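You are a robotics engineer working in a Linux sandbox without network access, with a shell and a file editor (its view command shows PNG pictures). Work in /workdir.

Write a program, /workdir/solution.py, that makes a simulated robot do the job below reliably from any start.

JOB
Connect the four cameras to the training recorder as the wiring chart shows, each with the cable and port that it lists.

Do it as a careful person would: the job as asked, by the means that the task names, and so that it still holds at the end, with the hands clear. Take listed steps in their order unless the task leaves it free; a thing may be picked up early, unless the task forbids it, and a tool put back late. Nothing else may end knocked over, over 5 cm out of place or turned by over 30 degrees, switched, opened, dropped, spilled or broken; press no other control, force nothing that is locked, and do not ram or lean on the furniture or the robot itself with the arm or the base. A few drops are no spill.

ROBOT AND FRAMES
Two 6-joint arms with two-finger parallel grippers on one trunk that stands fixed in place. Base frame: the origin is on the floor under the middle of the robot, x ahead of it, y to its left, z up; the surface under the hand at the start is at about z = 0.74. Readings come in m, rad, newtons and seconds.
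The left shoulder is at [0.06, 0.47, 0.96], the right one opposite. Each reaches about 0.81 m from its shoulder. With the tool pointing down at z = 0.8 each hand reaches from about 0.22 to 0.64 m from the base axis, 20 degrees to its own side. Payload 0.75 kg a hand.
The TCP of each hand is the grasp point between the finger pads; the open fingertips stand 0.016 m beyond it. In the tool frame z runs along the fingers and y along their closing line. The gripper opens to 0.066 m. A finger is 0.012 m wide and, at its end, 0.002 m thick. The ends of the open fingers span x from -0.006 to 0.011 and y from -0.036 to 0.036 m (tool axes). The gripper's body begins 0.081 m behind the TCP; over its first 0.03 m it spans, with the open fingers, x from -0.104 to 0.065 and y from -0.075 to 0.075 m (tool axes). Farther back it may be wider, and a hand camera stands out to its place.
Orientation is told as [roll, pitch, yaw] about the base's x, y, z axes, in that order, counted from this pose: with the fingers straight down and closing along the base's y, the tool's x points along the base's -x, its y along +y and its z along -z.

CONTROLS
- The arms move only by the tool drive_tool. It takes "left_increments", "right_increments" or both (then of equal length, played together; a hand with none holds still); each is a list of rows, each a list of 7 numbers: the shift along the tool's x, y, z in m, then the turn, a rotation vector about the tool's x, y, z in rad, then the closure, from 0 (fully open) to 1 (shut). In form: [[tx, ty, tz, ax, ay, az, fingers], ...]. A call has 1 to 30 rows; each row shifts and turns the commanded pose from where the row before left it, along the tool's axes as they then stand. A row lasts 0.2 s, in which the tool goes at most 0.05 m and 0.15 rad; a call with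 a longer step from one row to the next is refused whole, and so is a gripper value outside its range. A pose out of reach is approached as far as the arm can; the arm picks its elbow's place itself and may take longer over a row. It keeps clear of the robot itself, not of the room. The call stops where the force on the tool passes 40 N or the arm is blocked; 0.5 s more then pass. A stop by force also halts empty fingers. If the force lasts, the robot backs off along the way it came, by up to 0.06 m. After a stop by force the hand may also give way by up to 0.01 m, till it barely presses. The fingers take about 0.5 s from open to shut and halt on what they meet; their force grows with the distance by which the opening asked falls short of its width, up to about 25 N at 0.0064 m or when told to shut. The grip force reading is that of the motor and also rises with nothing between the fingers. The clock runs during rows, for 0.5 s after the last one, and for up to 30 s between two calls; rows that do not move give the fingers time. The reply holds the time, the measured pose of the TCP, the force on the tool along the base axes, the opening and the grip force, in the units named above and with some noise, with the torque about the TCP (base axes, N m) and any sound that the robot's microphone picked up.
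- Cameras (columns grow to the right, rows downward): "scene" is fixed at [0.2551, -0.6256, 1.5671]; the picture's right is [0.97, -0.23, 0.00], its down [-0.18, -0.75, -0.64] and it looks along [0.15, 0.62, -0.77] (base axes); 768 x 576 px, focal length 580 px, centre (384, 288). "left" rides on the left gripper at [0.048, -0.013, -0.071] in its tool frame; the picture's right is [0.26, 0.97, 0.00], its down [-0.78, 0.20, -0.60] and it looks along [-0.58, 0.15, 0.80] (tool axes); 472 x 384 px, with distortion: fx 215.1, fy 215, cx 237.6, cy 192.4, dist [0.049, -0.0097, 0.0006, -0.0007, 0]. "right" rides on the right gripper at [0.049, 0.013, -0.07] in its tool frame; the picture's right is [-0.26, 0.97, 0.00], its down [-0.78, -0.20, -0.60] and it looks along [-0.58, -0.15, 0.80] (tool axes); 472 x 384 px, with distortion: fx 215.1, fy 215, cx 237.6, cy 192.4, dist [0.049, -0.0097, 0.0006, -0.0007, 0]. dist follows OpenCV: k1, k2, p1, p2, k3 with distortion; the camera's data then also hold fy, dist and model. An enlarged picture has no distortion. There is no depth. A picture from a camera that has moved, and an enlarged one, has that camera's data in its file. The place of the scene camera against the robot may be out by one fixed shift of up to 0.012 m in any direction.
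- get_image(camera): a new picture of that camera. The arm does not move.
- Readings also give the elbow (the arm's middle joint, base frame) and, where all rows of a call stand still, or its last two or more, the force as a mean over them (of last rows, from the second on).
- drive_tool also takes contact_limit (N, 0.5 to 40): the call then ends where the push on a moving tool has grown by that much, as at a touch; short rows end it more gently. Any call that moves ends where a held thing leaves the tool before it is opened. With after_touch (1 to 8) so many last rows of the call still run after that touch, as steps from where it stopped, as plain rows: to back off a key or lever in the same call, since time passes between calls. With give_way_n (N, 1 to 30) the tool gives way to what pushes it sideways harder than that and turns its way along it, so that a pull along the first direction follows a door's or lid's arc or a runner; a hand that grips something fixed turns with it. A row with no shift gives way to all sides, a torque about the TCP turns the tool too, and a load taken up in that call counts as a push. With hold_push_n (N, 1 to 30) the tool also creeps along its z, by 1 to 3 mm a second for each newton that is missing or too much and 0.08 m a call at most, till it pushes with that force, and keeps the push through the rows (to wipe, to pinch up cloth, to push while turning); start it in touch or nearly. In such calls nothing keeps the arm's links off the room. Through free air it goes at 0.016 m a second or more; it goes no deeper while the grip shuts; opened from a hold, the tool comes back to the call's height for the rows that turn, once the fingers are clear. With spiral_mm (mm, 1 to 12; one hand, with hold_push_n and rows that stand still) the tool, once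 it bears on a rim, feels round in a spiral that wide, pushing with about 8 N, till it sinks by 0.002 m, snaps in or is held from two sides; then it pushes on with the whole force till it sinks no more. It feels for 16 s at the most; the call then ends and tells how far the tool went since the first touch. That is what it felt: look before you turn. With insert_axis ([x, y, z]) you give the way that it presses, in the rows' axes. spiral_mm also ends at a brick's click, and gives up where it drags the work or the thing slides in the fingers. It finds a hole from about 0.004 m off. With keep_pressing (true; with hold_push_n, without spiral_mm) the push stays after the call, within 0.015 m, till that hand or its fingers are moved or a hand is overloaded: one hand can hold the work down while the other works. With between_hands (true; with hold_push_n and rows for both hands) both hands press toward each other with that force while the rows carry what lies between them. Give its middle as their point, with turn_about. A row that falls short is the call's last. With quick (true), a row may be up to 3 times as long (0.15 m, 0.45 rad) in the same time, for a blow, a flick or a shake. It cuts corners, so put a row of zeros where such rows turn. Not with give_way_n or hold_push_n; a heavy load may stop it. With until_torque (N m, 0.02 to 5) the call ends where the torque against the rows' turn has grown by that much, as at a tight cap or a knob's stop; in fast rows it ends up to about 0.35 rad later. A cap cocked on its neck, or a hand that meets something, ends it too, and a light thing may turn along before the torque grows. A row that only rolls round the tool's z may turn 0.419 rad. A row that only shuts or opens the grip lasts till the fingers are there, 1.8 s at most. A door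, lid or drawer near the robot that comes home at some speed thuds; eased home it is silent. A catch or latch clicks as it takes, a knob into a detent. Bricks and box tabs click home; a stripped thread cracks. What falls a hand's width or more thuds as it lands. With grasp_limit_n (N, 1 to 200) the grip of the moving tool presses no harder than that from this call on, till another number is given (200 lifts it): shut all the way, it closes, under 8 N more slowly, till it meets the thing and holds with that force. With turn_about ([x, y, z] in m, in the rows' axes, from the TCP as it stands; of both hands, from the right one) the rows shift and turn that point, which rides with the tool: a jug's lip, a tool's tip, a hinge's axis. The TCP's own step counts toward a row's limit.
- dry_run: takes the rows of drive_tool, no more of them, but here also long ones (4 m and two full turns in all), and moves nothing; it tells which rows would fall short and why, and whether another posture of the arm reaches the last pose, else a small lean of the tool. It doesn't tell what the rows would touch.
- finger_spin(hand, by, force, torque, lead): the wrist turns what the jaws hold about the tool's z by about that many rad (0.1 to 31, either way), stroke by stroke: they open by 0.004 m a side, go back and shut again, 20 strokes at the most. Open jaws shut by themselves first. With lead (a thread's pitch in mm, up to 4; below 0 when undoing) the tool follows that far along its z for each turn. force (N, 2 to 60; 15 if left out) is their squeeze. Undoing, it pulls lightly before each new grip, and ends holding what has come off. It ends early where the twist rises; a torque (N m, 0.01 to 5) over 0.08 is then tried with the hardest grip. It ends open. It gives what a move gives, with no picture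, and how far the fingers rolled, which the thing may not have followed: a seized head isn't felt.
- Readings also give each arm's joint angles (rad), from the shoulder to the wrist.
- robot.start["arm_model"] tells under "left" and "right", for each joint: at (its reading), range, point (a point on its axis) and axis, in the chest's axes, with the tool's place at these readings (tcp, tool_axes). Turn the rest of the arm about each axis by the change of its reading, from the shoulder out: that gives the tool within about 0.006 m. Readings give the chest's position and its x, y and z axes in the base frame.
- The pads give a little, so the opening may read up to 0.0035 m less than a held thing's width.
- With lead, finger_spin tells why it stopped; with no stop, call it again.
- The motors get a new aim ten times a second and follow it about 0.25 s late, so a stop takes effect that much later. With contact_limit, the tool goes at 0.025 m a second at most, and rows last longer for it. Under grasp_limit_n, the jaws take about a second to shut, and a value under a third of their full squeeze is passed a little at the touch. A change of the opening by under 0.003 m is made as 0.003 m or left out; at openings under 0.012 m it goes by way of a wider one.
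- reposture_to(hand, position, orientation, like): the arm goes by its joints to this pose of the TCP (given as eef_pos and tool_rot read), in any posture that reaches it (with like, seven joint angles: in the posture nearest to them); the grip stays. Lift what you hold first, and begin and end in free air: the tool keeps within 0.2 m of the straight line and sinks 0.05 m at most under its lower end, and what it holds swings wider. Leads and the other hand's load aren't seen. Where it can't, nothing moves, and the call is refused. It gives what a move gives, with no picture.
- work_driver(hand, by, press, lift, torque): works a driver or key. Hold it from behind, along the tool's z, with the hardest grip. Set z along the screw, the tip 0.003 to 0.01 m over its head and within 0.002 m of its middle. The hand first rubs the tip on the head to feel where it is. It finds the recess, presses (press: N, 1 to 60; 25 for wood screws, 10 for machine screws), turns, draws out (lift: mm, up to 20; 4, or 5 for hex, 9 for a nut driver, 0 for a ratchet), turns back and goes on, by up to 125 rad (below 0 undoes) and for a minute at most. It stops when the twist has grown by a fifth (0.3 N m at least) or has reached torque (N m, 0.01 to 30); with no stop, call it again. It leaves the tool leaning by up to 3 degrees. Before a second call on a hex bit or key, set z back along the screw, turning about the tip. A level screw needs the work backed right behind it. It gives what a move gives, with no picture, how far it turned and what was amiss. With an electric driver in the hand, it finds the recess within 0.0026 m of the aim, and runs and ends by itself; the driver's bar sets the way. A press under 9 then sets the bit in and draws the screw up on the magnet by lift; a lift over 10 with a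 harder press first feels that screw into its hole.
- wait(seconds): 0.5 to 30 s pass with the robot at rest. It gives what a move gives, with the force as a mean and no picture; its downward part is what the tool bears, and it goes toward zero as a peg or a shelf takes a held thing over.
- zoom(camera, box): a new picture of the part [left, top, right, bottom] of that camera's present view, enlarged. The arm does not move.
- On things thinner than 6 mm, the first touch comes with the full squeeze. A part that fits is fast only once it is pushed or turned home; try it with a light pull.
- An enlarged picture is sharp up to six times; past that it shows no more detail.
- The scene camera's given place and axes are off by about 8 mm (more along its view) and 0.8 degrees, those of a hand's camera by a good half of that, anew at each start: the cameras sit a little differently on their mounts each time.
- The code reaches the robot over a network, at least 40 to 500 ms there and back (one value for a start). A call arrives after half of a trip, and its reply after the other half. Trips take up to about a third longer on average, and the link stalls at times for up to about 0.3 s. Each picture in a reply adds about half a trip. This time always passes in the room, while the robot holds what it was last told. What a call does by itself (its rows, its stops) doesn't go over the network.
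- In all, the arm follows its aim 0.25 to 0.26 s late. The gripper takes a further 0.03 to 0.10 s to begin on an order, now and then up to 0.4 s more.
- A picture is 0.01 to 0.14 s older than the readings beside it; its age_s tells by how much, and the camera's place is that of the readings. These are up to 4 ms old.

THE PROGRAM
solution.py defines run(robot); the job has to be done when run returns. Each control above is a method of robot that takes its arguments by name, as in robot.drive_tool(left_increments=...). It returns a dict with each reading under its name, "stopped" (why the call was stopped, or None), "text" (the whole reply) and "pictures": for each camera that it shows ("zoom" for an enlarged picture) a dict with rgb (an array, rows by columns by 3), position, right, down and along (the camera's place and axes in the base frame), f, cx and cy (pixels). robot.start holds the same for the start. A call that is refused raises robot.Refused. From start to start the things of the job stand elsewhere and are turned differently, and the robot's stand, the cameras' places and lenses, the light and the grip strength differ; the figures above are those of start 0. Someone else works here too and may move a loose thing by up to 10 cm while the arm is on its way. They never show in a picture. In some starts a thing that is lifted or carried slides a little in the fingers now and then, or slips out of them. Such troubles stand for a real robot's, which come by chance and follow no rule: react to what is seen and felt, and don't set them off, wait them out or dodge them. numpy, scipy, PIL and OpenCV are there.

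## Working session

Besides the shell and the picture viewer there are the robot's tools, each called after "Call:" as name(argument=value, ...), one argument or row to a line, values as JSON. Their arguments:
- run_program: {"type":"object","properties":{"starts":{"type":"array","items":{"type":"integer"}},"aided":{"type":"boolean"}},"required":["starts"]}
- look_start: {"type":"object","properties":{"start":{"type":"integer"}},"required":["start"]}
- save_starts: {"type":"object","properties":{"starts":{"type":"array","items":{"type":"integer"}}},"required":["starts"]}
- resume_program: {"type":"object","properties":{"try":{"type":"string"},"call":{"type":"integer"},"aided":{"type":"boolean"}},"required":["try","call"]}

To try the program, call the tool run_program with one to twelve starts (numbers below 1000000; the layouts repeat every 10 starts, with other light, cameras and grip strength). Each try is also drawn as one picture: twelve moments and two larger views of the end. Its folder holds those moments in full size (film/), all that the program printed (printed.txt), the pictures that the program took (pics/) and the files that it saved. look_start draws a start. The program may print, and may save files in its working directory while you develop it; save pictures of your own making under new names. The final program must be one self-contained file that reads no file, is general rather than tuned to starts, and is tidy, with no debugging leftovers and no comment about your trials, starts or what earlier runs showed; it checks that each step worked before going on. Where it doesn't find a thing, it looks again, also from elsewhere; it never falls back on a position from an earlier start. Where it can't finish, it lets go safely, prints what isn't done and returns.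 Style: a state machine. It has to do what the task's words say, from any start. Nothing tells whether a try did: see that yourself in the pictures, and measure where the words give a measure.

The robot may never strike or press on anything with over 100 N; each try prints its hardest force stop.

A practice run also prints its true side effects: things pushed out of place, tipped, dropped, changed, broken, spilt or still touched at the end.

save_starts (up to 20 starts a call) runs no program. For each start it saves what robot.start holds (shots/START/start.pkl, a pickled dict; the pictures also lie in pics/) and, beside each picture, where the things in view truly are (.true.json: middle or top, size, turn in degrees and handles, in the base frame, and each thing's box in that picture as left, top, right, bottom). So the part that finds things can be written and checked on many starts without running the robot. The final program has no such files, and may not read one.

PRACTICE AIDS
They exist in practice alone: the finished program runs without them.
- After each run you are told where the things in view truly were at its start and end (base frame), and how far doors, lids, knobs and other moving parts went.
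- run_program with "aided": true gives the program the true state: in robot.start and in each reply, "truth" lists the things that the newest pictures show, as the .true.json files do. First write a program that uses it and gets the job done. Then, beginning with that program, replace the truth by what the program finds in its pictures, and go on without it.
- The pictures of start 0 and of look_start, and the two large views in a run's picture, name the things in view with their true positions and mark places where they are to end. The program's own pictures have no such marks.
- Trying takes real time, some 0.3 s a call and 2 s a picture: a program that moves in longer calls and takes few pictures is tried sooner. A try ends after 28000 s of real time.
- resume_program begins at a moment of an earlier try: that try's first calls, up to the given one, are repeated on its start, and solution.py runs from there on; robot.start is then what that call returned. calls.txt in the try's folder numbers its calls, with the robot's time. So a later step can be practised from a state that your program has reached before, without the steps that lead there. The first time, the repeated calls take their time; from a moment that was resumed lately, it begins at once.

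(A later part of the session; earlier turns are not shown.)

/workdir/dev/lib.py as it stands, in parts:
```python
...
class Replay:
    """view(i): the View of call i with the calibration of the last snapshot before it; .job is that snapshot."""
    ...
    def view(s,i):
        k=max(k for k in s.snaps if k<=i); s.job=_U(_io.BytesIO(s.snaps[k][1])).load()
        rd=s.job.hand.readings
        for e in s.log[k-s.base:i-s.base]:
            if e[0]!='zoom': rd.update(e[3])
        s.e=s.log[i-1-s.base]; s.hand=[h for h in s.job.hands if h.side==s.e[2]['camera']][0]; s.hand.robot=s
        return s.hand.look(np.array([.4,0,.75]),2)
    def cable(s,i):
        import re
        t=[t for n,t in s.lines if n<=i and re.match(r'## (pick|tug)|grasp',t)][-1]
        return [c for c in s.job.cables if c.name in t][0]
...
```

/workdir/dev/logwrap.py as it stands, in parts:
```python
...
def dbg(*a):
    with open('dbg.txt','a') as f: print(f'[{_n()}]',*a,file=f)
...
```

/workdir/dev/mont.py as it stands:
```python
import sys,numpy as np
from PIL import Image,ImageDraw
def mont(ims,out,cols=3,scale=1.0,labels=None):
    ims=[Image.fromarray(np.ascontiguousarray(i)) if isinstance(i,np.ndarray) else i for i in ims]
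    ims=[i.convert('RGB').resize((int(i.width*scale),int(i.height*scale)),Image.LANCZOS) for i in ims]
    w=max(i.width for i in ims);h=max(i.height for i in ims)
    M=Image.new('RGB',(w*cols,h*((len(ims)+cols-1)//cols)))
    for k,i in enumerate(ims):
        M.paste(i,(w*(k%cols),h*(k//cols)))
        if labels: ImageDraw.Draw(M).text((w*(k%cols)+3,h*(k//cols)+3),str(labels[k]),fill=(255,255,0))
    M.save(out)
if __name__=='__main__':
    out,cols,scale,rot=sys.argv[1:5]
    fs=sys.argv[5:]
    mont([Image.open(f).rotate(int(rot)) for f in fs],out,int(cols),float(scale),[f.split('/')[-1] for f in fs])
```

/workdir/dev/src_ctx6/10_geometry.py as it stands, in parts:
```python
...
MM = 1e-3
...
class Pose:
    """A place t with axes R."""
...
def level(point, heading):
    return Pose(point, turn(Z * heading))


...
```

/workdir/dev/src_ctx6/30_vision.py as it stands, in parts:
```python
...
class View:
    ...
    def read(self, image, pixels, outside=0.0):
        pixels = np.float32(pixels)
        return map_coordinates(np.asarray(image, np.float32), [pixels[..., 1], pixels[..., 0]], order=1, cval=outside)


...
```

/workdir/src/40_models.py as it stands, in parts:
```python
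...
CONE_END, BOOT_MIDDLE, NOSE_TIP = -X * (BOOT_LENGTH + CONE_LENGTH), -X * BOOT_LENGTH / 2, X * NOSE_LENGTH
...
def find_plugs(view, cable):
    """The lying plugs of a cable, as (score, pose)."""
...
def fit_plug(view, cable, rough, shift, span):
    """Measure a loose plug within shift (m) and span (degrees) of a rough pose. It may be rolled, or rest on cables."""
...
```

```bash
cd /workdir; cat src/50_hand.py; cat dev/build.sh dev/res.py dev/cap.py dev/ed.py; ls dev runs | head -120 | tr '\n' ' '
```

```text
# ---------------------------------------------------------------- hands and what they see

def zoom_box(picture, local, factor):
    """The box that enlarges a camera's view around a point given in its own axes."""
    size = np.array(picture['rgb'].shape[1::-1])
    middle = local[:2] / max(local[2], 0.01) * picture['f'] + [picture['cx'], picture['cy']]
    corner = np.clip(middle - size / factor / 2, 0, size - size / factor)
    return [float(value) for value in (*corner, *(corner + size / factor))]


class Hand(Arm):
    """An arm with the camera that rides on its gripper."""

    def __init__(self, robot, side, readings):
        super().__init__(robot, side, readings)
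        self.lens = robot.start['pictures'][side]
        self.mount = self.pose.inverse @ View(self.lens).camera
        self.offset, self.tilt, self.white = np.zeros(3), np.zeros(3), np.ones(3)
        self.obstacles = [STAND]

    @property
    def eye(self):
        """Where the camera really is on the tool."""
        return Pose(R=turn(self.tilt)) @ self.mount @ Pose(self.offset)

    def can(self, pose, gap=4 * MM, spare=0.0):
        """Whether the tool reaches the pose and stays clear of everything there."""
        return self.chain.posture(pose, spare) is not None and clearance(self.obstacles, pose(GRIPPER)) > gap

    def route(self, q, goal, height):
        """Poses that rise to that height or more, swing over and come down on the goal; None if there are none."""
        start = self.chain.forward(q)[0]
        lowest = max(height, min(start.t[2], goal.t[2]))
        floor = min(lowest, max(height, TABLE_Z + 0.1)) - 0.012
        for z in lowest + np.arange(0, 0.3, 0.025):
            up, over = (pose.shifted(Z * max(0, z - pose.t[2])) for pose in (start, goal))
            rise = start.line_to(up, 0.02, 0.1) if up.t[2] > start.t[2] else []
            fall = over.line_to(goal, 0.02, 0.1) if over.t[2] > goal.t[2] else []
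            first, last = self.chain.track(q, rise), self.chain.posture(over, -5 * MM)
            if first is None or last is None or rise and not self.can(up, -1, -5 * MM):
                continue
            way = self.chain.swing(first[-1], last)
            gap = min(0.02, *(clearance(self.obstacles, pose(LADEN_GRIPPER)) - 2 * MM for pose in (up, over)))
            if all(pose.t[2] > floor and clearance(self.obstacles, pose(LADEN_GRIPPER)) > gap for pose in way):
                return rise + way + fall
        return None

    def go(self, goal, height=0.0):
        """Travel to the goal, by way of an easy pose if need be; True if the tool got there."""
        if not self.can(goal, 0, -5 * MM):
            dbg('no route: bad goal', fmt(goal))  #D
            return False
        way = self.route(self.joints, goal, height)
        for y, z in ((0.2, 0.86), (0.3, 0.92), (0.15, 1.0)):
            if way is None:
                via = tool_pose([0.35, y * self.sign, z])
                legs = self.route(self.joints, via, height), self.route(self.chain.posture(via), goal, height)
                way = legs[0] + legs[1] if all(legs) else None
        if way is None: dbg('no route', fmt(self.pose), fmt(goal))  #D
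        return way is not None and self.move(way) and self.pose.distance(goal)[0] < 0.02

    def look(self, point, factor):
        """An enlarged picture around a point, with the fingers marked in it."""
        box = zoom_box(self.lens, (self.pose @ self.eye).inverse(point), factor)
        view = View(self.robot.zoom(camera=self.side, box=box)['pictures']['zoom'], self.white)
        view.angles = self.angles_for(view.camera @ self.mount.inverse)
        view.tool = self.chain.forward(view.angles + self.bias)[0]
        view.camera = view.tool @ self.eye
        near, far = (view.mask(view.tool(finger_corners(side, self.width - 0.8 * MM, 55 * MM)))
                     for side in (-self.sign, self.sign))
        view.near_finger, view.fingers = grow(near, 2), grow(near | far, 2)
        return view

    def vantage(self, point, distance, slope, heading=0.0, lean=0.0):
        """The tool's pose from which the camera sees a point just clear of the fingertips, along
        a line that rises by slope from straight down and leans toward the arm's own side."""
        tool = tool_pose(np.zeros(3), heading, slope - 13 * DEG)
        tool = tool.shifted(-tool_pose(point, heading, slope).R[:, 2] * distance - tool(self.mount.t))
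        return Pose(point, turn(-X * self.sign * lean)) @ tool

    def close_vantages(self, point, wish=0):
        """Poses from which to look closely at a socket there, first those that face the wished way (degrees)."""
        ways = lattice([0.15, 0.18, 0.21], [48, 40, 32, 56], [0, 15, -15, 30, -30])
        for distance, slope, heading in sorted(ways, key=lambda way: np.abs(way - [0.15, 48, wish]) @ [30, 0.08, 0.08]):
            pose = self.vantage(point, distance, slope * DEG, heading * DEG)
            if self.can(pose, 0.012) and self.chain.posture(pose)[4] > 0.25:
                yield pose

    def calibrate(self):
        """Over the bare bench: find where the camera sits against the fingertips, and its tint."""
        view = self.look(self.pose(Z * TIP_Z), 1.6)
        fits = []
        for guess in np.vstack([np.zeros(3), np.eye(3), -np.eye(3)]) * 5 * MM:
            fits.append(fit_edges(view, finger_model(self.width), view.tool @ Pose(guess),
                                  [6 * MM] * 3 + [1e-4] * 3, (20, 14, 9, 5, 3, 2), view.tool))
        best = max(fits, key=lambda fit: fit.count)
        if best.share < 0.55:
            return False
        self.offset = self.offset + view.camera.R.T @ (view.tool.t - best.pose.t)
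        bench = view.rgb[~view.fingers & (view.grey > 80) & (view.rgb.max(2) < 245) & (view.saturation < 0.3)]
        if len(bench) > 1000:
            self.white = self.white * np.median(bench / bench.mean(1, keepdims=True), 0)
        return True


# ---------------------------------------------------------------- the things of the job

COLOUR_NAMES = {'red': 0, 'orange': 25, 'yellow': 55, 'green': 135, 'blue': 215, 'purple': 265, 'pink': 320}


class Socket:
    """A socket that the chart names."""

    def __init__(self, name, mark, framed, cable):
        self.name, self.mark, self.framed, self.cable = name, mark, framed, cable
        self.pose, self.measured = None, False
        self.filled, self.setbacks = False, {'left': 0, 'right': 0}

    @property
    def boxes(self):
        """The device around the socket."""
        pose = level(np.r_[self.pose.t[:2], SOCKET_Z], self.pose.heading)
        if self.framed:
            return [(pose, [0, -0.076, -1], [0.2, 0.076, 0.025])]
        return [(pose, [0, -0.049, -1], [0.12, 0.049, 0.039]), (pose, [0.002, -0.04, 0], [0.12, 0.04, 0.09]),
                (pose, [-0.008, -0.036, 0.06], [0.14, 0.036, 0.118])]


class Cable:
    """A row of the chart: a cable, known by its hue, and its two sockets."""

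    def __init__(self, row, hues):
        camera, self.hue, port = row
        gaps = wrap(np.array(hues) - self.hue) / 2
        self.hues = (gaps[gaps < -1e-6].max(initial=-35 * DEG), gaps[gaps > 1e-6].min(initial=35 * DEG))
        self.name = min(COLOUR_NAMES, key=lambda name: abs(wrap(COLOUR_NAMES[name] * DEG - self.hue)))
        self.sockets = [Socket(f"the {self.name} cable's camera", camera, False, self),
                        Socket(f"the {self.name} cable's recorder port", port, True, self)]
        self.begun, self.tried, self.laid = False, [], []

    @property
    def open_sockets(self):
        return [socket for socket in self.sockets if socket.measured and not socket.filled]

    @property
    def seats(self):
        return [socket.pose for socket in self.sockets if socket.filled]

    def pixels(self, view):
        offset = np.angle(view.chroma * np.exp(-1j * self.hue))
        return view.coloured & (offset > self.hues[0]) & (offset < self.hues[1])


def identify_sockets(view, sockets, faces, reach):
    """Those of the sockets that show near the given faces, each known by its mark: {socket: pose}."""
    found = {}
    for framed in {socket.framed for socket in sockets}:
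        places = [place for face in faces for place in match_sockets(view, face, framed, view.fingers, reach, 0.6 * MM)]
        tried = []
        for score, pose in sorted(places, key=lambda place: -place[0]):
            pixel, scale = view.project(pose.t), view.scale(pose.t)
            if any(np.linalg.norm(pixel - other) < 8 * MM * scale for other in tried):
                continue
            tried.append(pixel)
            fit = fit_edges(view, socket_model(framed, view.fingers), pose, [0.04] * 3 + [0.06] * 3, (5, 4, 3, 3, 2, 2))
            if fit.share < 0.6:
                continue
            kin = [socket for socket in sockets if socket.framed == framed]
            mark = socket_mark(view, fit.pose, framed)
            if mark is not None:
                kin.sort(key=lambda socket: -(socket.mark @ mark))
                if kin[0].mark @ mark > max(0.6, kin[1].mark @ mark + 0.15):
                    found.setdefault(kin[0], fit.pose)
            elif score > 0.85 and not framed:
                for socket in kin:
                    if socket.pose and np.linalg.norm(socket.pose.t - fit.pose.t) < 0.045:
                        found.setdefault(socket, fit.pose)
    return found


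class Sight:
    """A socket's pose as a hand's camera saw it, and how far off (m, rad) that is likely to be."""

    def __init__(self, hand, view, socket, pose, shift, angle):
        self.hand, self.angles, self.socket, self.seen = hand, view.angles, socket, view.camera.inverse @ pose
        self.doubt = np.repeat([shift, angle], 3)

    @property
    def pose(self):
        return self.hand.chain.forward(self.angles + self.hand.bias)[0] @ self.hand.eye @ self.seen


def reconcile(hands, sights):
    """Find the joints' bias, the cameras' tilt and the sockets' poses that explain the sights best,
    given that all sockets are level, at one height, and face much the same way."""
    sockets = list(dict.fromkeys(sight.socket for sight in sights))
    count, first = len(sockets), 9 * len(hands)
    values = np.concatenate([np.r_[hand.bias, hand.tilt] for hand in hands]
                            + [np.r_[socket.pose.t[:2], socket.pose.heading] for socket in sockets])
    prior = block_diag(np.diag(np.tile([1 / 2.5] * 6 + [1 / 0.5] * 3, len(hands))),
                       np.kron(np.eye(count) - 1 / count, [0, 0, 1 / 0.7])) / DEG
    for tolerance in (1000, 20, 6, 3, 2, 2):
        slopes, misses = [prior], [prior @ values]
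        for sight in sights:
            h, s = 9 * hands.index(sight.hand), first + 3 * sockets.index(sight.socket)
            tool, J = sight.hand.chain.forward(sight.angles + sight.hand.bias)
            seen, slope = tool @ sight.hand.eye @ sight.seen, np.zeros((6, len(values)))
            slope[:, h:h + 6], slope[3:, h + 6:h + 9], slope[[0, 1, 5], [s, s + 1, s + 2]] = J, tool.R, -1
            slope[:3, h:h + 9] += np.cross(slope[3:, h:h + 9].T, seen.t - tool.t).T
            miss = np.r_[seen.t - [*values[s:s + 2], SOCKET_Z], turn_vector(seen.R @ turn(-Z * values[s + 2]))]
            weight = 1 / np.hypot(sight.doubt, miss / tolerance)
            slopes.append(slope * weight[:, None])
            misses.append(miss * weight)
        values = values - np.linalg.lstsq(np.vstack(slopes), np.concatenate(misses), rcond=None)[0]
        for hand, errors in zip(hands, values[:first].reshape(-1, 9)):
            hand.bias, hand.tilt = errors[:6], errors[6:]
    for socket, (x, y, heading) in zip(sockets, values[first:].reshape(-1, 3)):
        socket.pose = level([x, y, SOCKET_Z], heading)
    dbg('reconciled', len(sights), 'rms', round(float(np.sqrt(np.mean(np.square(misses[1:])))), 2), 'last', np.round(miss / np.repeat([MM, DEG], 3), 1), np.round(np.r_[sight.hand.bias, sight.hand.tilt] / DEG, 1))  #D


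#!/bin/bash
# usage: build.sh [extra-files...]   (RESUME="('022_start0',120)" in the environment to resume)
cd /workdir; cat src/[1-6]*.py dev/xcommon.py "$@" dev/logwrap.py > solution.py
[ -n "$RESUME" ] && echo "RESUME=$RESUME" >> solution.py
python3 -m py_compile solution.py
def resumed(job):
    for c in job.cables: c.laid=[]; c.tried=[]
    for s in job.sockets: s.setbacks={'left':0,'right':0}
    job.picks_left=40
    global TIME_CAP
    TIME_CAP=job.hand.readings['time_s']+MORE
    return job.survey
MORE=260
TIME_CAP=1300
def sub(f,a,b,n=1):
    f='/workdir/src/'+f
    s=open(f).read(); assert s.count(a)>=1,(f,a)
    if n==1: assert s.count(a)==1,(f,a,s.count(a))
    open(f,'w').write(s.replace(a,b))
def cut(f,a,b,new):
    f='/workdir/src/'+f
    s=open(f).read(); assert s.count(a)==1,(f,a,s.count(a)); i=s.index(a); j=s.index(b,i+1) if b else len(s)
    open(f,'w').write(s[:i]+new+s[j:])
A,V,M,H,P,J='20_arm.py','30_vision.py','40_models.py','50_hand.py','55_plan.py','60_job.py'
dev: a1.py a10.py a11.py a12.py a13.py a14.py a15.py a16.py a17.py a18.py a19.py a2.py a20.py a21.py a22.py a23.py a3.py a4.py a5.py a6.py a7.py a8.py a9.py b1.py b2.py b3.py b4.py b5.py b6.py ba.py ba2.py brief.py build.sh cap.py e1.py e10.py e11.py e12.py e13.py e14.py e15.py e16.py e17.py e18.py e19.py e2.py e20.py e3.py e4.py e5.py e6.py e7.py e7head.py e8.py e9.py ed.py ev.sh explib.py jd.py jl.py k1.py kin.py lib.py logwrap.py mont.py p1.py p2.py p3.py p4.py pics.sh plot.py res.py solution_030.py src_ctx2 src_ctx3 src_ctx4 src_ctx5 src_ctx6 t1.py t2.py vis0.py xcommon.py xe.py  runs: 002_start1 003_start0 004_start0 005_start5 006_start0 007_start0 008_start0 009_start0 010_start0 011_start0 012_start0 013_start0 014_start0 015_start0 016_start0 017_start1 018_start1 019_start1 020_start1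 021_start11 021_start22 021_start35 022_start0 023_start0 024_start0 025_start0 026_start0 027_start0 027_start15 028_start0 028_start15 029_start0 029_start15 030_start0 
```

```bash
cd /workdir; cp -r src dev/src_ctx7; cat dev/xcommon.py dev/logwrap.py dev/brief.py dev/pics.sh | head -120; ls runs/030_start15 runs/030_start15/film | head -40 | tr '\n' ' '
```

```text
def overlay(view,name,plugs=(),socket=None,S=1.5):
    im=cv2.resize(np.uint8(np.clip(view.rgb,0,255)),None,fx=S,fy=S,interpolation=cv2.INTER_CUBIC)
    px=lambda P:np.int32(((view.project(P)+0.5)*S-0.5)*16)
    for plug in plugs:
        for s in(BOOT,CONE,NOSE): cv2.polylines(im,[cv2.convexHull(px(plug(s)))],True,(0,0,255),1,cv2.LINE_AA,4)
    if socket is not None:
        for sz in(HOLE,HOLE+2*RIM): cv2.polylines(im,[px(socket(np.array([l[0] for l in rectangle(sz)])))],True,(255,0,0),1,cv2.LINE_AA,4)
    cv2.imwrite(name+'.jpg',im[::-1,::-1,::-1])
def fmt(p): return f'{np.round(p.t*1e3,1)} ypr {np.round(Rotation.from_matrix(p.R).as_euler("ZYX",degrees=True),1)}'


# ---- development wrapper
import pickle as _pk, time as _tm, io as _io, glob as _gl, copy as _cp, os as _os
np.set_printoptions(precision=3,suppress=True,linewidth=250,legacy='1.25')
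class _Log:
    def __init__(s,r): s.r=r; s.start=r.start; s.Refused=r.Refused; s.log=[]; s.base=0; s.snaps={}
    def __getattr__(s,n):
        if n.startswith('__'): raise AttributeError(n)
        f=getattr(s.r,n)
        def g(**k):
            try: o=f(**k)
            except s.Refused as e:
                dbg('REFUSED',n,e); raise
            q={a:b for a,b in o.items() if a not in('pictures','text')}
            q['pictures']={c:{**p,'rgb':cv2.imencode('.png',p['rgb'])[1].tobytes()} for c,p in o.get('pictures',{}).items()}
            s.log.append((n,'',k,q))
            if o.get('stopped'): dbg('   [stopped]',o['stopped'][:150])
            for l in o.get('text','').split('\n'):
                if any(w in l for w in('sound','heard','click','thud','microphone','short','reach')): dbg('   [text]',l[:200])
            return o
        return g
_LOG=None
def _n(): return _LOG.base+len(_LOG.log) if _LOG else 0
def dbg(*a):
    with open('dbg.txt','a') as f: print(f'[{_n()}]',*a,file=f)
def say(*a): dbg('##',*a)
def shot(view,name,*plugs,socket=None):
    _os.makedirs('v',exist_ok=True); overlay(view,f'v/{_n():04d}_{name}',plugs,socket)
def checkpoint(job,state):
    dbg('--',state.__name__,'t',round(job.hand.readings['time_s']),'cpu',round(_tm.process_time()))
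    if state.__name__ in('survey','inspect'):
        keep=job.views,job.pick; job.views,job.pick=[],None
        for h in job.hands: h.robot=None
        rd=job.hand.readings; rd.pop('pictures',None)
        _LOG.snaps[_n()]=(state.__name__,_flat(job))
        for h in job.hands: h.robot=_LOG
        job.views,job.pick=keep
class _P(_pk.Pickler):
    def persistent_id(s,o): return o.__name__ if isinstance(o,type) and o.__name__ in globals() and globals()[o.__name__] is o and o.__module__==Job.__module__ else None
    def reducer_override(s,o):
        if type(o).__module__==Job.__module__ and not isinstance(o,type): return (object.__new__,(type(o),),o.__dict__)
        return NotImplemented
class _U(_pk.Unpickler):
    def persistent_load(s,n): return globals()[n]
def _flat(o):
    b=_io.BytesIO(); _P(b).dump(o); return b.getvalue()
_run=run
def run(robot):
    global _LOG
    _LOG=r=_Log(robot)
    try:
        if 'RESUME' in globals():
            for RES in RESUME:
                start,log,snaps=_pk.load(open(_gl.glob(f'/workdir/runs/{RES[0]}*')[0]+'/log.pkl','rb'))
                if abs(_U(_io.BytesIO(snaps[RES[1]][1])).load().hand.readings['time_s']-robot.start['time_s'])<1.5: break
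            else: raise SystemExit('no snapshot')
            r.start=start; r.base=RES[1]; name,flat=snaps[RES[1]]
            job=Job(r); old=_U(_io.BytesIO(flat)).load(); job.__dict__.update(old.__dict__)
            for h in job.hands: h.robot=r
            state=getattr(job,name)
            if 'resumed' in globals(): state=resumed(job) or None
            while state:
                checkpoint(job,state); state=state()
        else: _run(r)
    finally: _pk.dump((r.start,r.log,r.snaps),open('log.pkl','wb'))
import sys,glob,re
for d in sorted(glob.glob(f'/workdir/runs/{sys.argv[1]}*')):
    lo=int(sys.argv[2]) if len(sys.argv)>2 else 0; hi=int(sys.argv[3]) if len(sys.argv)>3 else 1e9
    print('==',d.split('/')[-1]); cur=''; 
    for l in open(d+'/dbg.txt'):
        if not l.startswith('['): continue
        n=int(l[1:l.index(']')]); t=l[l.index(']')+1:].strip()
        if not lo<=n<=hi: continue
        t=re.sub(r"the (\w)\w+ cable's (?:recorder )?(\w)\w+",lambda m:m.group(1).upper()+m.group(2),t); t=re.sub(r'\s+',' ',t).replace('[ ','[').replace(', ',',').replace('0.','.').replace('left','L').replace('right','R').replace('direct','d').replace('relay0','r')
        if t.startswith('## pick') or t.startswith('## tug'):
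            t=re.sub(r'\[[^\]]*\] ypr \[(\S+) [^\]]*\]',r'\1',t); t=re.sub(r' \S+$','',t)
            if cur: print(cur)
            cur=f'{n} '+t[3:].replace('pick ','')
        elif t.startswith('## lay'): cur+=' >'+re.sub(r'## lay down\s*(back)?\s*\[(\S+) (\S+) \S+\s*\] ypr \[(\S+) .*',r'\1(\2\3\4)',t)
        elif t.startswith('## home'): cur+=' HOME'
        elif t.startswith('## let go'): pass
        elif t.startswith('##'): cur+=' '+t[3:]
        elif t.startswith('[stopped'): cur+=' !stop'
        elif 'out of reach' in t: cur+=' !short'
        elif t.startswith('no route'): cur+=' !route'
        elif t.startswith('-- grasp'): cur+=' g'
        elif t.startswith('-- lift'): cur+=' l'
        elif t.startswith('-- enter'): cur+=' e'
        elif t.startswith('-- inspect'): cur+=' INSPECT'
        elif t.startswith('tug width'): cur+=' w'+t.split()[2]
    print(re.sub(r'( !route)+',' !route',cur))
#!/bin/bash
# usage: pics.sh RUN lo hi [regex] [cols] [scale] [max]
cd /workdir; d=$(ls -d runs/$1* | head -1)
python3 dev/mont.py /tmp/m.png ${5:-4} ${6:-0.45} 0 $(ls $d/v/* | awk -F'/' -v a=$2 -v b=$3 '{split($4,x,"_"); if (x[1]+0>=a && x[1]+0<=b) print}' | grep -E "${4:-.}" | head -${7:-12})
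runs/030_start15: calls.txt dbg.txt film film.png log.pkl pics printed.txt solution.py v  runs/030_start15/film: 00_0s.png 01_24s.png 02_67s.png 03_96s.png 04_145s.png 05_186s.png 06_263s.png 07_329s.png 08_458s.png 09_566s.png 10_739s.png 11_815s.png 
```

View /workdir/start0/pics/000_scene.png

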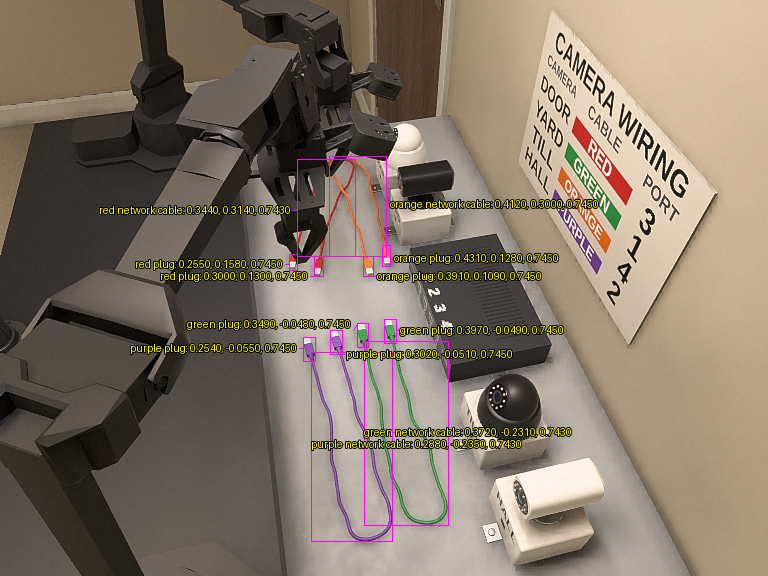

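```bash
cd /workdir; python3 dev/brief.py 030_start15 | cut -c1-130 | head -24; python3 dev/brief.py 031 | cut -c1-130 | head -110
```

```text
== 030_start15
75 Gp R (25,-15,0) r [.484 -.037] 84 g l >(31.10.9.)
99 Gp L (25,-30,0) d [.432 .053] 68 g l e HOME
135 Gc L (25,15,0) d [.282 .133] 124 g l e HOME
172 Op L (25,0,0) r [.443 .078] -96 g l >(29.-10.-9.)
194 Oc R (25,15,0) d [.29 -.084] -112 g l e HOME
229 Op L (25,0,0) r [.356 .023] -72 g l >(29.-10.-9.)
252 Op R (32,15,0) d [.256 -.141] -112 g l e HOME
286 Pc R (25,0,0) d [.37 -.07] 80 g l e HOME
322 Pp R (25,0,0) r [.349 -.135] 56 g l >(27.8.9.)
345 Pp L (25,0,0) d [.271 .083] 88 g l e HOME
379 Rc L (25,0,0) d [.336 .145] -104 g l e HOME
414 Rp L (40,0,0) d [.322 .256] -76 g l e HOME INSPECT
== 031_start101
68 Gp L (8,0,0) d [.334 .018] 92 g l e HOME
101 Gc L (25,0,0) d [.277 .071] 72 g l e HOME
138 Op L (25,0,0) r [.341 .102] -56 g l >(39.-6.-6.)
160 Op R (25,15,0) d [.379 -.048] -64 g l e HOME
194 Oc L (25,0,0) r [.306 .079] -44
196 tug Oc L 1 (8,0,0) [.307 .078] -44. w.0036 >(37.-4.-45.)
215 Oc R (25,0,0) d [.339 -.085] -56 g l e HOME
251 Rp L (32,-15,0) d [.241 .114] -88 g
266 Rp L (40,-15,0) d [.239 .108] -88 g
281 tug Rp L 1 (8,0,-12) [.239 .107] -88. w.0039 >(29.14.-75.)
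299 Rp L (32,0,0) d [.26 .14] -88 g
314 Rp L (32,0,0) d [.26 .14] -88 g l e HOME
371 tug Pp R 12 (8,0,0) [.181 -.011] 128. w.0041 >(35.14.9.)
390 Pp L (25,0,0) d [.235 .045] 168 g l e HOME
440 tug Pc R 18 (8,0,0) [.461 .087] 2. w.0027 >(35.-28.-9.) INSPECT
== 031_start102
62 Op L (8,0,0) r [.409 .109] -116 g l >(29.-6.-9.)
84 Oc R (25,30,0) d [.283 -.062] -108 g l e HOME
126 Oc L (25,0,0) r [.393 .604] -132
136 Oc L (25,0,0) r [.394 .601] -128
146 tug Oc L 1 (8,0,0) [.395 .6 ] -144.
156 tug Oc L 3 (8,0,-12) [.395 .601] -148.
166 Oc L (25,0,0) r [.393 .6 ] -128
176 tug Oc L 1 (8,0,0) [.395 .6 ] -144.
185 Oc R (40,-54,0) d [.451 .056] 100
187 Oc R (-20,0,0) r [.447 -.033] -172
202 tug Oc L 3 (8,0,-12) [.395 .602] -148.
212 Oc L (25,0,0) r [.395 .6 ] -128
222 tug Oc L 1 (8,0,-12) [.395 .6 ] -148.
232 tug Oc L 3 (8,0,-12) [.395 .602] -148.
242 Oc L (25,0,0) r [.395 .6 ] -128
252 tug Oc L 1 (8,0,0) [.393 .6 ] -144.
262 tug Oc L 3 (8,0,-12) [.395 .601] -148.
272 tug Oc L 1 (8,0,0) [.394 .6 ] -144.
282 Oc L (25,0,0) r [.395 .602] -128
291 Oc R (40,-54,0) d [.451 .056] 100
293 Oc R (-20,0,0) r [.448 -.045] -176
308 tug Oc L 3 (8,0,-12) [.395 .599] -148.
318 tug Oc L 1 (8,0,0) [.394 .6 ] -144.
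328 Oc L (25,0,0) r [.395 .6 ] -128
339 Gc R (25,0,0) r [.334 -.088] 104 g l >(33.14.9.)
361 Gp L (25,-54,0) d [.449 .029] 84 g l >(41.16.9.)
382 Gp L (25,0,0) d [.41 .161] 84 g l e HOME
416 Gc L (25,0,0) d [.327 .134] 88 g l e HOME
450 Oc L (-20,15,0) r [.448 -.015] 148
458 Oc L (-20,15,0) r [.449 -.022] 156
466 Oc L (-35,15,0) r [.449 -.015] 148
471 tug Oc R 3 (8,0,0) [.497 -.061] 2. w.0016 !stop >(43..45.) !stop
495 tug Oc L 3 (8,0,-12) [.395 .6 ] -148.
505 Oc L (25,0,0) r [.399 .597] -116
515 tug Oc L 1 (8,0,0) [.395 .602] -144.
525 tug Oc L 3 (8,0,-12) [.396 .605] -148.
535 Oc L (25,0,0) r [.4 .597] -112
545 tug Oc L 1 (8,0,0) [.395 .601] -144.
555 tug Oc L 3 (8,0,-12) [.396 .6 ] -148.
566 Pc R (25,0,0) d [.243 -.133] 120 g l !stop give up >(29.-10.105.)
597 Pp R (40,15,0) d [.2 -.155] 124 g l e !stop HOME
644 Oc L (-20,0,-9) r [.445 -.023] 148
649 tug Oc R 3 (8,0,0) [.466 -.016] 4. w.0016 !stop >(41.-22.-6.) !stop
674 Pc L (32,0,9) r [.19 .071] 136
679 Pc R (25,15,0) d [.192 .067] 140 g !short
== 031_start103
64 Op L (25,15,0) r [.443 .117] -64 g l >(29.-6.-9.)
86 Op R (25,30,0) d [.425 .026] -36 g l e HOME
123 Oc L (25,0,0) r [.334 .021] -84
132 Oc R (25,0,0) d [.327 .076] 96
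135 Oc L (25,0,0) r [.334 .023] -84
144 Oc R (25,0,0) d [.327 .076] 96
147 tug Oc L 3 (8,0,0) [.335 .023] -108. w.0031 >(29.-10.-9.)
167 Oc R (25,0,0) d [.275 -.242] -96 g l e HOME
200 Gp R (25,0,0) r [.402 -.024] 72
202 tug Gp R 1 (8,0,0) [.403 -.026] 72. w.0036 >(39.6.6.)
221 Gc L (25,-30,0) d [.377 .048] 72 g l e HOME
255 Gp L (17,0,0) d [.314 .049] 72 g l e not home [1.7 -5.3 2.5] e HOME
308 Rp L (40,0,0) d [.242 -.004] -100 g l e !stop HOME
346 Rc L (25,0,0) d [.247 -.049] -124 g l e HOME
392 Pp L (25,15,0) d [.193 -.063] -176 g l !stop give up >(29.10.105.) !stop
414 Pp L (25,0,0) d [.183 -.061] -168 g l !stop give up >(29.12.105.) !stop
448 Pc R (25,0,0) d [.191 -.046] -172
450 tug Pc R 1 (25,0,0) [.169 -.049] -172. w.0037 >(31.-26.-105.)
472 Pc L (25,-15,-17) r [.276 -.137] -20
475 Pc R (8,0,0) r [.274 -.137] -12 g
485 Pc R (8,0,0) r [.273 -.134] -16 g l >(35.-16.-3.)
508 Pc R (17,0,0) r [.286 -.118] 32 g l >(35.-16.15.)
530 Pc R (25,0,0) d [.331 -.162] 40 g l >(39.-16.3.)
552 Pc R (25,15,0) d [.365 -.171] 40 g l >(41.-28..)
573 Pc R (25,0,0) d [.405 -.244] 16 g l
591 Pc R (25,0,0) d [.401 -.248] 12 g l
610 Pc R (25,0,0) d [.405 -.234] 24 g l
628 Pc R (25,0,0) d [.404 -.239] 16 g l
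647 Pc R (25,0,0) d [.401 -.24 ] 16 g l >(41.-30..)
670 Pc R (25,0,0) d [.396 -.25 ] 20 g l
688 tug Pc R 1 (8,0,0) [.391 -.233] 24. w.0031 >(35.-32..)
707 Pc R (25,30,0) d [.338 -.24 ] 44 g l
724 Pc R (25,15,0) d [.346 -.242] 44 g l
743 Pc R (25,15,0) d [.347 -.241] 48
745 Pc R (25,-30,0) d [.327 -.161] -120
754 Pc R (25,15,0) d [.347 -.24 ] 48 g l >(37.-28..)
776 Pc R (25,-15,0) d [.347 -.234] 36
778 Pc R (25,30,0) d [.355 -.229] 36
780 Pc R (25,-30,0) d [.328 -.156] -124
788 Pc R (25,-15,0) d [.347 -.234] 36
790 Pc R (25,30,0) d [.355 -.229] 36 g !stop l
807 Pc R (25,15,0) d [.354 -.233] 40 g l
825 Pc R (25,15,0) d [.345 -.227] 48 g l
844 Pc R (25,15,0) d [.348 -.226] 48 g l
863 tug Pc R 1 (8,0,0) [.36 -.231] 44. w.0032 >(39.-28.45.)
== 031_start104
60 Op L (25,30,0) d [.435 .136] -108 g l >(35.4.-12.)
```

View /workdir/runs/030_start15/film.png

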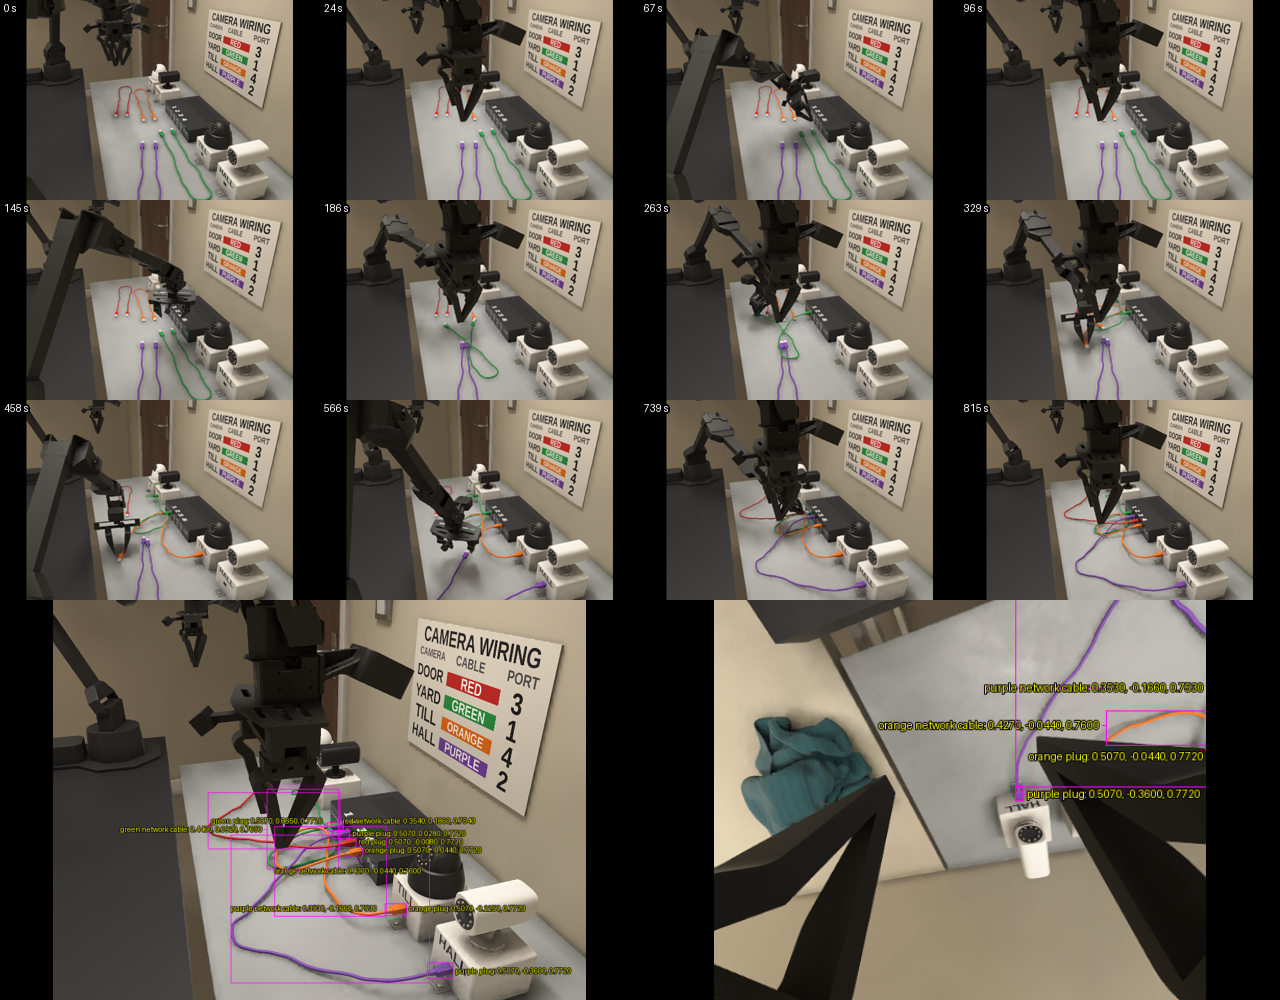

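```bash
cd /workdir; cat > dev/c1.py <<'E'
import re,sys,glob
for d in sorted(glob.glob('/workdir/runs/'+sys.argv[1]+'*')):
    print('==',d[-12:]); last={}
    out=[]
    for l in open(d+'/dbg.txt'):
        m=re.match(r'\[(\d+)\] (.*)',l)
        if not m: continue
        n,t=m.groups()
        if t.startswith('## home') or t.startswith('## lay') : 
            out.append('|'+(re.sub(r".*the (\w)\w+ cable's (?:recorder )?(\w).*",lambda m:m.group(1).upper()+m.group(2),t) if 'home' in t else 'lay'))
        if t.startswith('survey'):
            for c in sys.argv[2:]:
                P=re.findall(r"\('%s', (?:[\d.]+, )??([-\d.]+), ([-\d.]+), ([-\d]+)\)"%c,t)
                P=sorted((round(float(a)*100),round(float(b)*100),int(h)) for a,b,h in P)
                if P and (c not in last or len(P)>=len(last[c]) and max(min(abs(p[0]-q[0])+abs(p[1]-q[1]) for q in last[c]) for p in P)>2):
                    out.append(c[0]+str(P).replace(' ','')); last[c]=P
    print(' '.join(out)[:700])
E
python3 dev/c1.py 03[01] purple; python3 dev/c1.py 03[01] red | cut -c1-400
```

```text
== s/030_start0
p[(25,-4,92),(29,-4,96)] |Gp |Gc |lay |Oc |lay |lay |lay |Op |lay |Rc |lay |Rp |lay p[(26,-9,84),(29,-8,88)] |Pp |lay |lay |lay |lay |lay |lay |lay
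== /030_start15
p[(35,-8,72),(39,-10,76)] |lay |Gp |Gc p[(36,-6,72),(37,-7,76)] |lay |Oc |lay |Op |Pc |lay |Pp |Rc |Rp
== 031_start101
p[(20,-11,100),(23,-13,112)] |Gp |Gc |lay |Op |lay |Oc |lay |Rp |lay |Pp |lay
== 031_start102
p[(21,-16,100),(24,-13,120)] |lay |Op |lay |lay |Gp |Gc |lay |lay |Pp |lay
== 031_start103
p[(20,-6,96),(24,-7,96)] |lay |Op |lay |Oc |lay |Gc |Gp |Rp |Rc |lay |lay |lay |lay |lay |lay |lay |lay |lay |lay |lay
== 031_start104
p[(29,-8,96)] p[(24,-8,96),(29,-8,96)] |lay |Op |lay |lay |lay |lay |lay |lay |lay |lay |lay |lay |lay p[(24,-7,96),(27,-4,116)] |lay |Gp p[(20,-4,116),(25,2,124)] |Gc |lay p[(19,-5,136),(38,6,92)] |lay |lay |lay |lay |lay |lay |lay |lay |lay |lay |lay |Pp
== s/030_start0
r[(24,15,-108),(29,12,-108)] |Gp |Gc |lay |Oc |lay |lay |lay |Op |lay r[(23,14,-108),(33,8,-92)] |Rc |lay |Rp |lay |Pp |lay |lay |lay |lay |lay |lay |lay
== /030_start15
r[(29,16,-104),(34,14,-104)] |lay |Gp |Gc |lay |Oc |lay |Op |Pc |lay |Pp |Rc |Rp
== 031_start101
r[(20,14,-96),(25,14,-92)] |Gp |Gc |lay |Op |lay r[(24,11,-84),(26,12,-92)] |Oc |lay r[(26,14,-88),(29,14,-76)] |Rp |lay |Pp |lay
== 031_start102
r[(20,14,-112),(25,12,-112)] |lay |Op |lay |lay |Gp |Gc |lay |lay |Pp |lay
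== 031_start103
r[(22,4,-96),(27,4,-92)] |lay |Op r[(22,4,-92),(27,1,-100)] |lay |Oc |lay |Gc |Gp r[(21,2,-92),(24,0,-100)] |Rp |Rc |lay |lay |lay |lay |lay |lay |lay |lay |lay |lay |lay
== 031_start104
r[(25,6,-112),(29,4,-108)] |lay |Op |lay |lay |lay |lay |lay |lay |lay |lay |lay |lay |lay |lay |Gp |Gc |lay |lay |lay |lay |lay |lay |lay |lay |lay |lay |lay |lay |Pp
```

```bash
cd /workdir; cat dev/lib.py; cat dev/b6.py | head -30
```

```text
import pickle,glob,sys,os,json
import numpy as np,cv2
np.set_printoptions(precision=1,suppress=True,linewidth=220)
src=''.join(open(f).read() for f in sorted(glob.glob('/workdir/src/*.py')))
exec(compile(src,'src','exec'),globals())
exec(open('/workdir/dev/xcommon.py').read(),globals())
sys.path.insert(0,'/workdir/dev')
from mont import mont
def load(run):
    d=glob.glob(f'/workdir/runs/{run}*')[0]
    return pickle.load(open(d+"/log.pkl","rb"))[:2]
def pic(reply,cam='zoom'):
    p=dict(reply['pictures'][cam])
    if isinstance(p['rgb'],bytes): p['rgb']=cv2.imdecode(np.frombuffer(p['rgb'],np.uint8),1)
    return p
def views(run):
    """(index, side, View with fingers/tool) for each zoom of a run; calibrations are redone."""
    start,log=load(run); rd=dict(start)
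    class Rb:
        def zoom(s,camera,box): return {'pictures':{'zoom':pic(s.e[3])}}
    rb=Rb(); rb.start=start; H={s:Hand(rb,s,rd) for s in('left','right')}; done=set(); out=[]
    for i,e in enumerate(log):
        if e[1]: continue
        if e[0]=='zoom' and e[2]['camera']!='scene':
            rb.e=e; h=H[e[2]['camera']]
            if h.side not in done:
                if h.calibrate(): done.add(h.side)
            out.append((i+1,h.side,(lambda h=h,e=e,r=dict(rd),o=h.offset,w=h.white:_look(rb,h,e,r,o,w))))
        elif e[0]!='dry_run': rd.update(e[3])
    return out,H
def _look(rb,h,e,r,o,w):
    rb.e=e; h.readings=r; h.offset,h.white=o,w
    return h.look(np.array([.4,0,.75]),2)
dbg=say=shot=checkpoint=lambda *a,**k:None
import io as _io
class _U(pickle.Unpickler):
    def persistent_load(s,n): return globals()[n]
def snap(run,idx=None):
    d=glob.glob(f'/workdir/runs/{run}*')[0]
    start,log,snaps=pickle.load(open(d+'/log.pkl','rb'))
    k=sorted(snaps)[0] if idx is None else idx
    return _U(_io.BytesIO(snaps[k][1])).load()
class Replay:
    """view(i): the View of call i with the calibration of the last snapshot before it; .job is that snapshot."""
    def __init__(s,run):
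        s.dir=glob.glob(f'/workdir/runs/{run}*')[0]
        s.start,s.log,s.snaps=pickle.load(open(s.dir+'/log.pkl','rb'))
        s.lines=[(int(l[1:l.index(']')]),l[l.index(']')+1:].strip()) for l in open(s.dir+'/dbg.txt') if l.startswith('[')]
        s.base=s.lines[0][0] if s.lines[0][1].startswith('-- survey') or s.lines[0][1].startswith('-- inspect') else 0
    def zoom(s,camera,box): return {'pictures':{'zoom':pic(s.e[3])}}
    def view(s,i):
        k=max(k for k in s.snaps if k<=i); s.job=_U(_io.BytesIO(s.snaps[k][1])).load()
        rd=s.job.hand.readings
        for e in s.log[k-s.base:i-s.base]:
            if e[0]!='zoom': rd.update(e[3])
        s.e=s.log[i-1-s.base]; s.hand=[h for h in s.job.hands if h.side==s.e[2]['camera']][0]; s.hand.robot=s
        return s.hand.look(np.array([.4,0,.75]),2)
    def cable(s,i):
        import re
        t=[t for n,t in s.lines if n<=i and re.match(r'## (pick|tug)|grasp',t)][-1]
        return [c for c in s.job.cables if c.name in t][0]
def unfmt(t):
    import re
    a,b=[np.array(x.split(),float) for x in re.findall(r'\[([^\]]*)\]',t)[-2:]]
    return Pose(a/1e3,Rotation.from_euler('ZYX',b,degrees=True).as_matrix())
exec(open('/workdir/dev/lib.py').read())
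import time
def fix(job):
    for c in job.cables: c.laid=[]
ims=[]
for run,a,b,name in (('031_start101',533,560,'red'),('031_start101',533,560,'purple'),('031_start101',345,372,'purple'),('031_start102',113,127,'orange'),('031_start103',375,392,'purple'),('031_start103',565,574,'purple')):
    R=Replay(run); idx=[n for n,t in R.lines if a<=n<=b and t.startswith('survey')]
    vs=[R.view(i) for i in idx]; J=R.job; fix(J); c=[c for c in J.cables if c.name==name][0]
    t0=time.time(); ends=[e for v in vs for e in hidden_ends(v,c)]; t1=time.time()
    picks=[p for e in ends for p in plan_picks(e,c.open_sockets,J.hands,vs)]
    print(run,name,len(vs),len(ends),[(p.hand.side[0],p.tail,round(float(p.cost),1)) for p in sorted(picks,key=lambda p:p.cost)[:4]],round(t1-t0,1),round(time.time()-t1,1))
    xs,ys=np.meshgrid(np.arange(0.55,0.1,-0.001),np.arange(0.45,-0.45,-0.001),indexing='ij')
    pts=np.stack([xs,ys,0*xs+LYING_Z],-1); ev=np.max([v.read(c.pixels(v)+0.3*v.coloured,v.project(pts)) for v in vs],0)
    im=np.uint8(np.dstack([ev*180]*3)).copy(); px=lambda t:(int((0.45-t[1])*1e3),int((0.55-t[0])*1e3))
    for e in ends:
        for p in e.trail: cv2.circle(im,px(p.t),2,(255,0,0),-1)
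        cv2.circle(im,px(e.pose.t),7,(0,255,0),2)
    if picks: p=min(picks,key=lambda p:p.cost); cv2.circle(im,px(p.spot(BOOT_MIDDLE)),9,(0,150,255),3); cv2.line(im,px(p.spot(BOOT_MIDDLE)),px(p.origin),(0,150,255),2)
    ims.append(im)
mont(ims,'/tmp/m.png',2,0.7)
```

```bash
cd /workdir; cat > dev/c2.py <<'E'
exec(open('/workdir/dev/lib.py').read())
import re,time
def reverse(p): return p@Pose(BOOT_MIDDLE)@level([0,0,0],np.pi)@Pose(-BOOT_MIDDLE)
for run in sys.argv[1:]:
    R=Replay(run); out=[]; seen=[]
    idx=[int(f.split('/')[-1][:4]) for f in sorted(glob.glob(R.dir+'/v/*hover*'))]
    for i in idx:
        v=R.view(i); c=R.cable(i)
        t=[t for n,t in R.lines if n<=i and t.startswith('## pick')][-1]
        xy=np.array(re.findall(r'\[([^\]]*)\]',t)[-1].split(),float)
        if any(np.linalg.norm(xy-s)<0.01 for s in seen): continue
        seen.append(xy)
        P=sorted(find_plugs(v,c),key=lambda p:np.linalg.norm(p[1].t[:2]-xy))[:1]
        for s,p in P:
            a=fit_plug(v,c,p,3*MM,0); b=fit_plug(v,c,reverse(p),4*MM,4)
            out.append(f'{i}:{s:.2f} {a.count}/{a.share:.2f} {b.count}/{b.share:.2f}'.replace('0.','.')+(' <<<' if b.count>0.9*a.count else ''))
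    print(run,' | '.join(out))
E
time python3 dev/c2.py 033_start102 031_start103 031_start104 030_start0 2>&1 | cut -c1-1200
```

```text
033_start102 157:.62 19/.28 0/.00 | 159:.87 45/.82 0/.00 | 183:.92 57/1.00 34/.71 | 218:.72 48/.83 0/.00 | 246:.83 58/.85 0/.00
031_start103 66:.94 61/.98 35/.59 | 88:.89 60/.97 33/.57 | 125:.53 19/.29 0/.00 | 134:.53 22/.30 0/.00 | 169:.87 63/1.00 41/.64 | 202:.70 55/.86 0/.00 | 223:.85 60/.95 42/.64 | 257:.83 62/1.00 33/.72 | 310:.80 47/.89 33/.55 | 348:.82 55/.92 43/.70 | 394:.79 69/.99 0/.00 | 416:.90 60/.97 38/.60 | 450:.84 46/.90 37/.79 | 474:.63 42/.70 31/.52 | 510:.76 59/.94 41/.48 | 532:.68 61/.94 40/.65 | 554:.61 56/.89 31/.48 | 575:.66 57/.95 0/.00 | 672:.65 57/.93 0/.00 | 709:.68 66/1.00 37/.64 | 778:.74 63/.98 31/.53 | 827:.63 62/.91 41/.59
031_start104 62:.94 58/.95 31/.60 | 85:.88 56/.98 32/.70 | 120:.93 55/.98 33/.67 | 144:.75 56/.95 30/.60 | 250:.77 59/1.00 28/.50 | 356:.91 60/1.00 27/.52 | 379:.90 57/.95 32/.56 | 402:.88 61/1.00 34/.63 | 470:.91 56/1.00 33/.59 | 505:.80 51/.93 33/.72 | 538:.81 60/1.00 25/.43 | 561:.75 59/1.00 26/.48 | 584:.72 58/1.00 27/.50 | 717:.75 60/1.00 26/.47 | 882:.86 44/.90 23/.53
030_start0 67:.85 55/.96 30/.61 | 102:.91 54/.98 29/.60 | 135:.95 61/.98 35/.56 | 158:.85 59/1.00 43/.64 | 194:.90 65/.98 34/.55 | 213:.88 63/.98 0/.00 | 235:.90 62/.98 39/.57 | 289:.73 54/.86 38/.68 | 311:.88 57/.98 39/.64 | 344:.90 54/1.00 37/.74 | 366:.88 60/1.00 35/.65 | 399:.77 56/.98 30/.53 | 435:.87 56/.98 32/.64 | 468:.84 58/.98 0/.00 | 489:.82 50/1.00 33/.70 | 510:.82 51/1.00 39/.67 | 578:.83 53/.98 34/.69 | 599:.83 52/1.00 37/.66
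real	0m28.416s
user	0m27.275s
sys	0m0.485s
```

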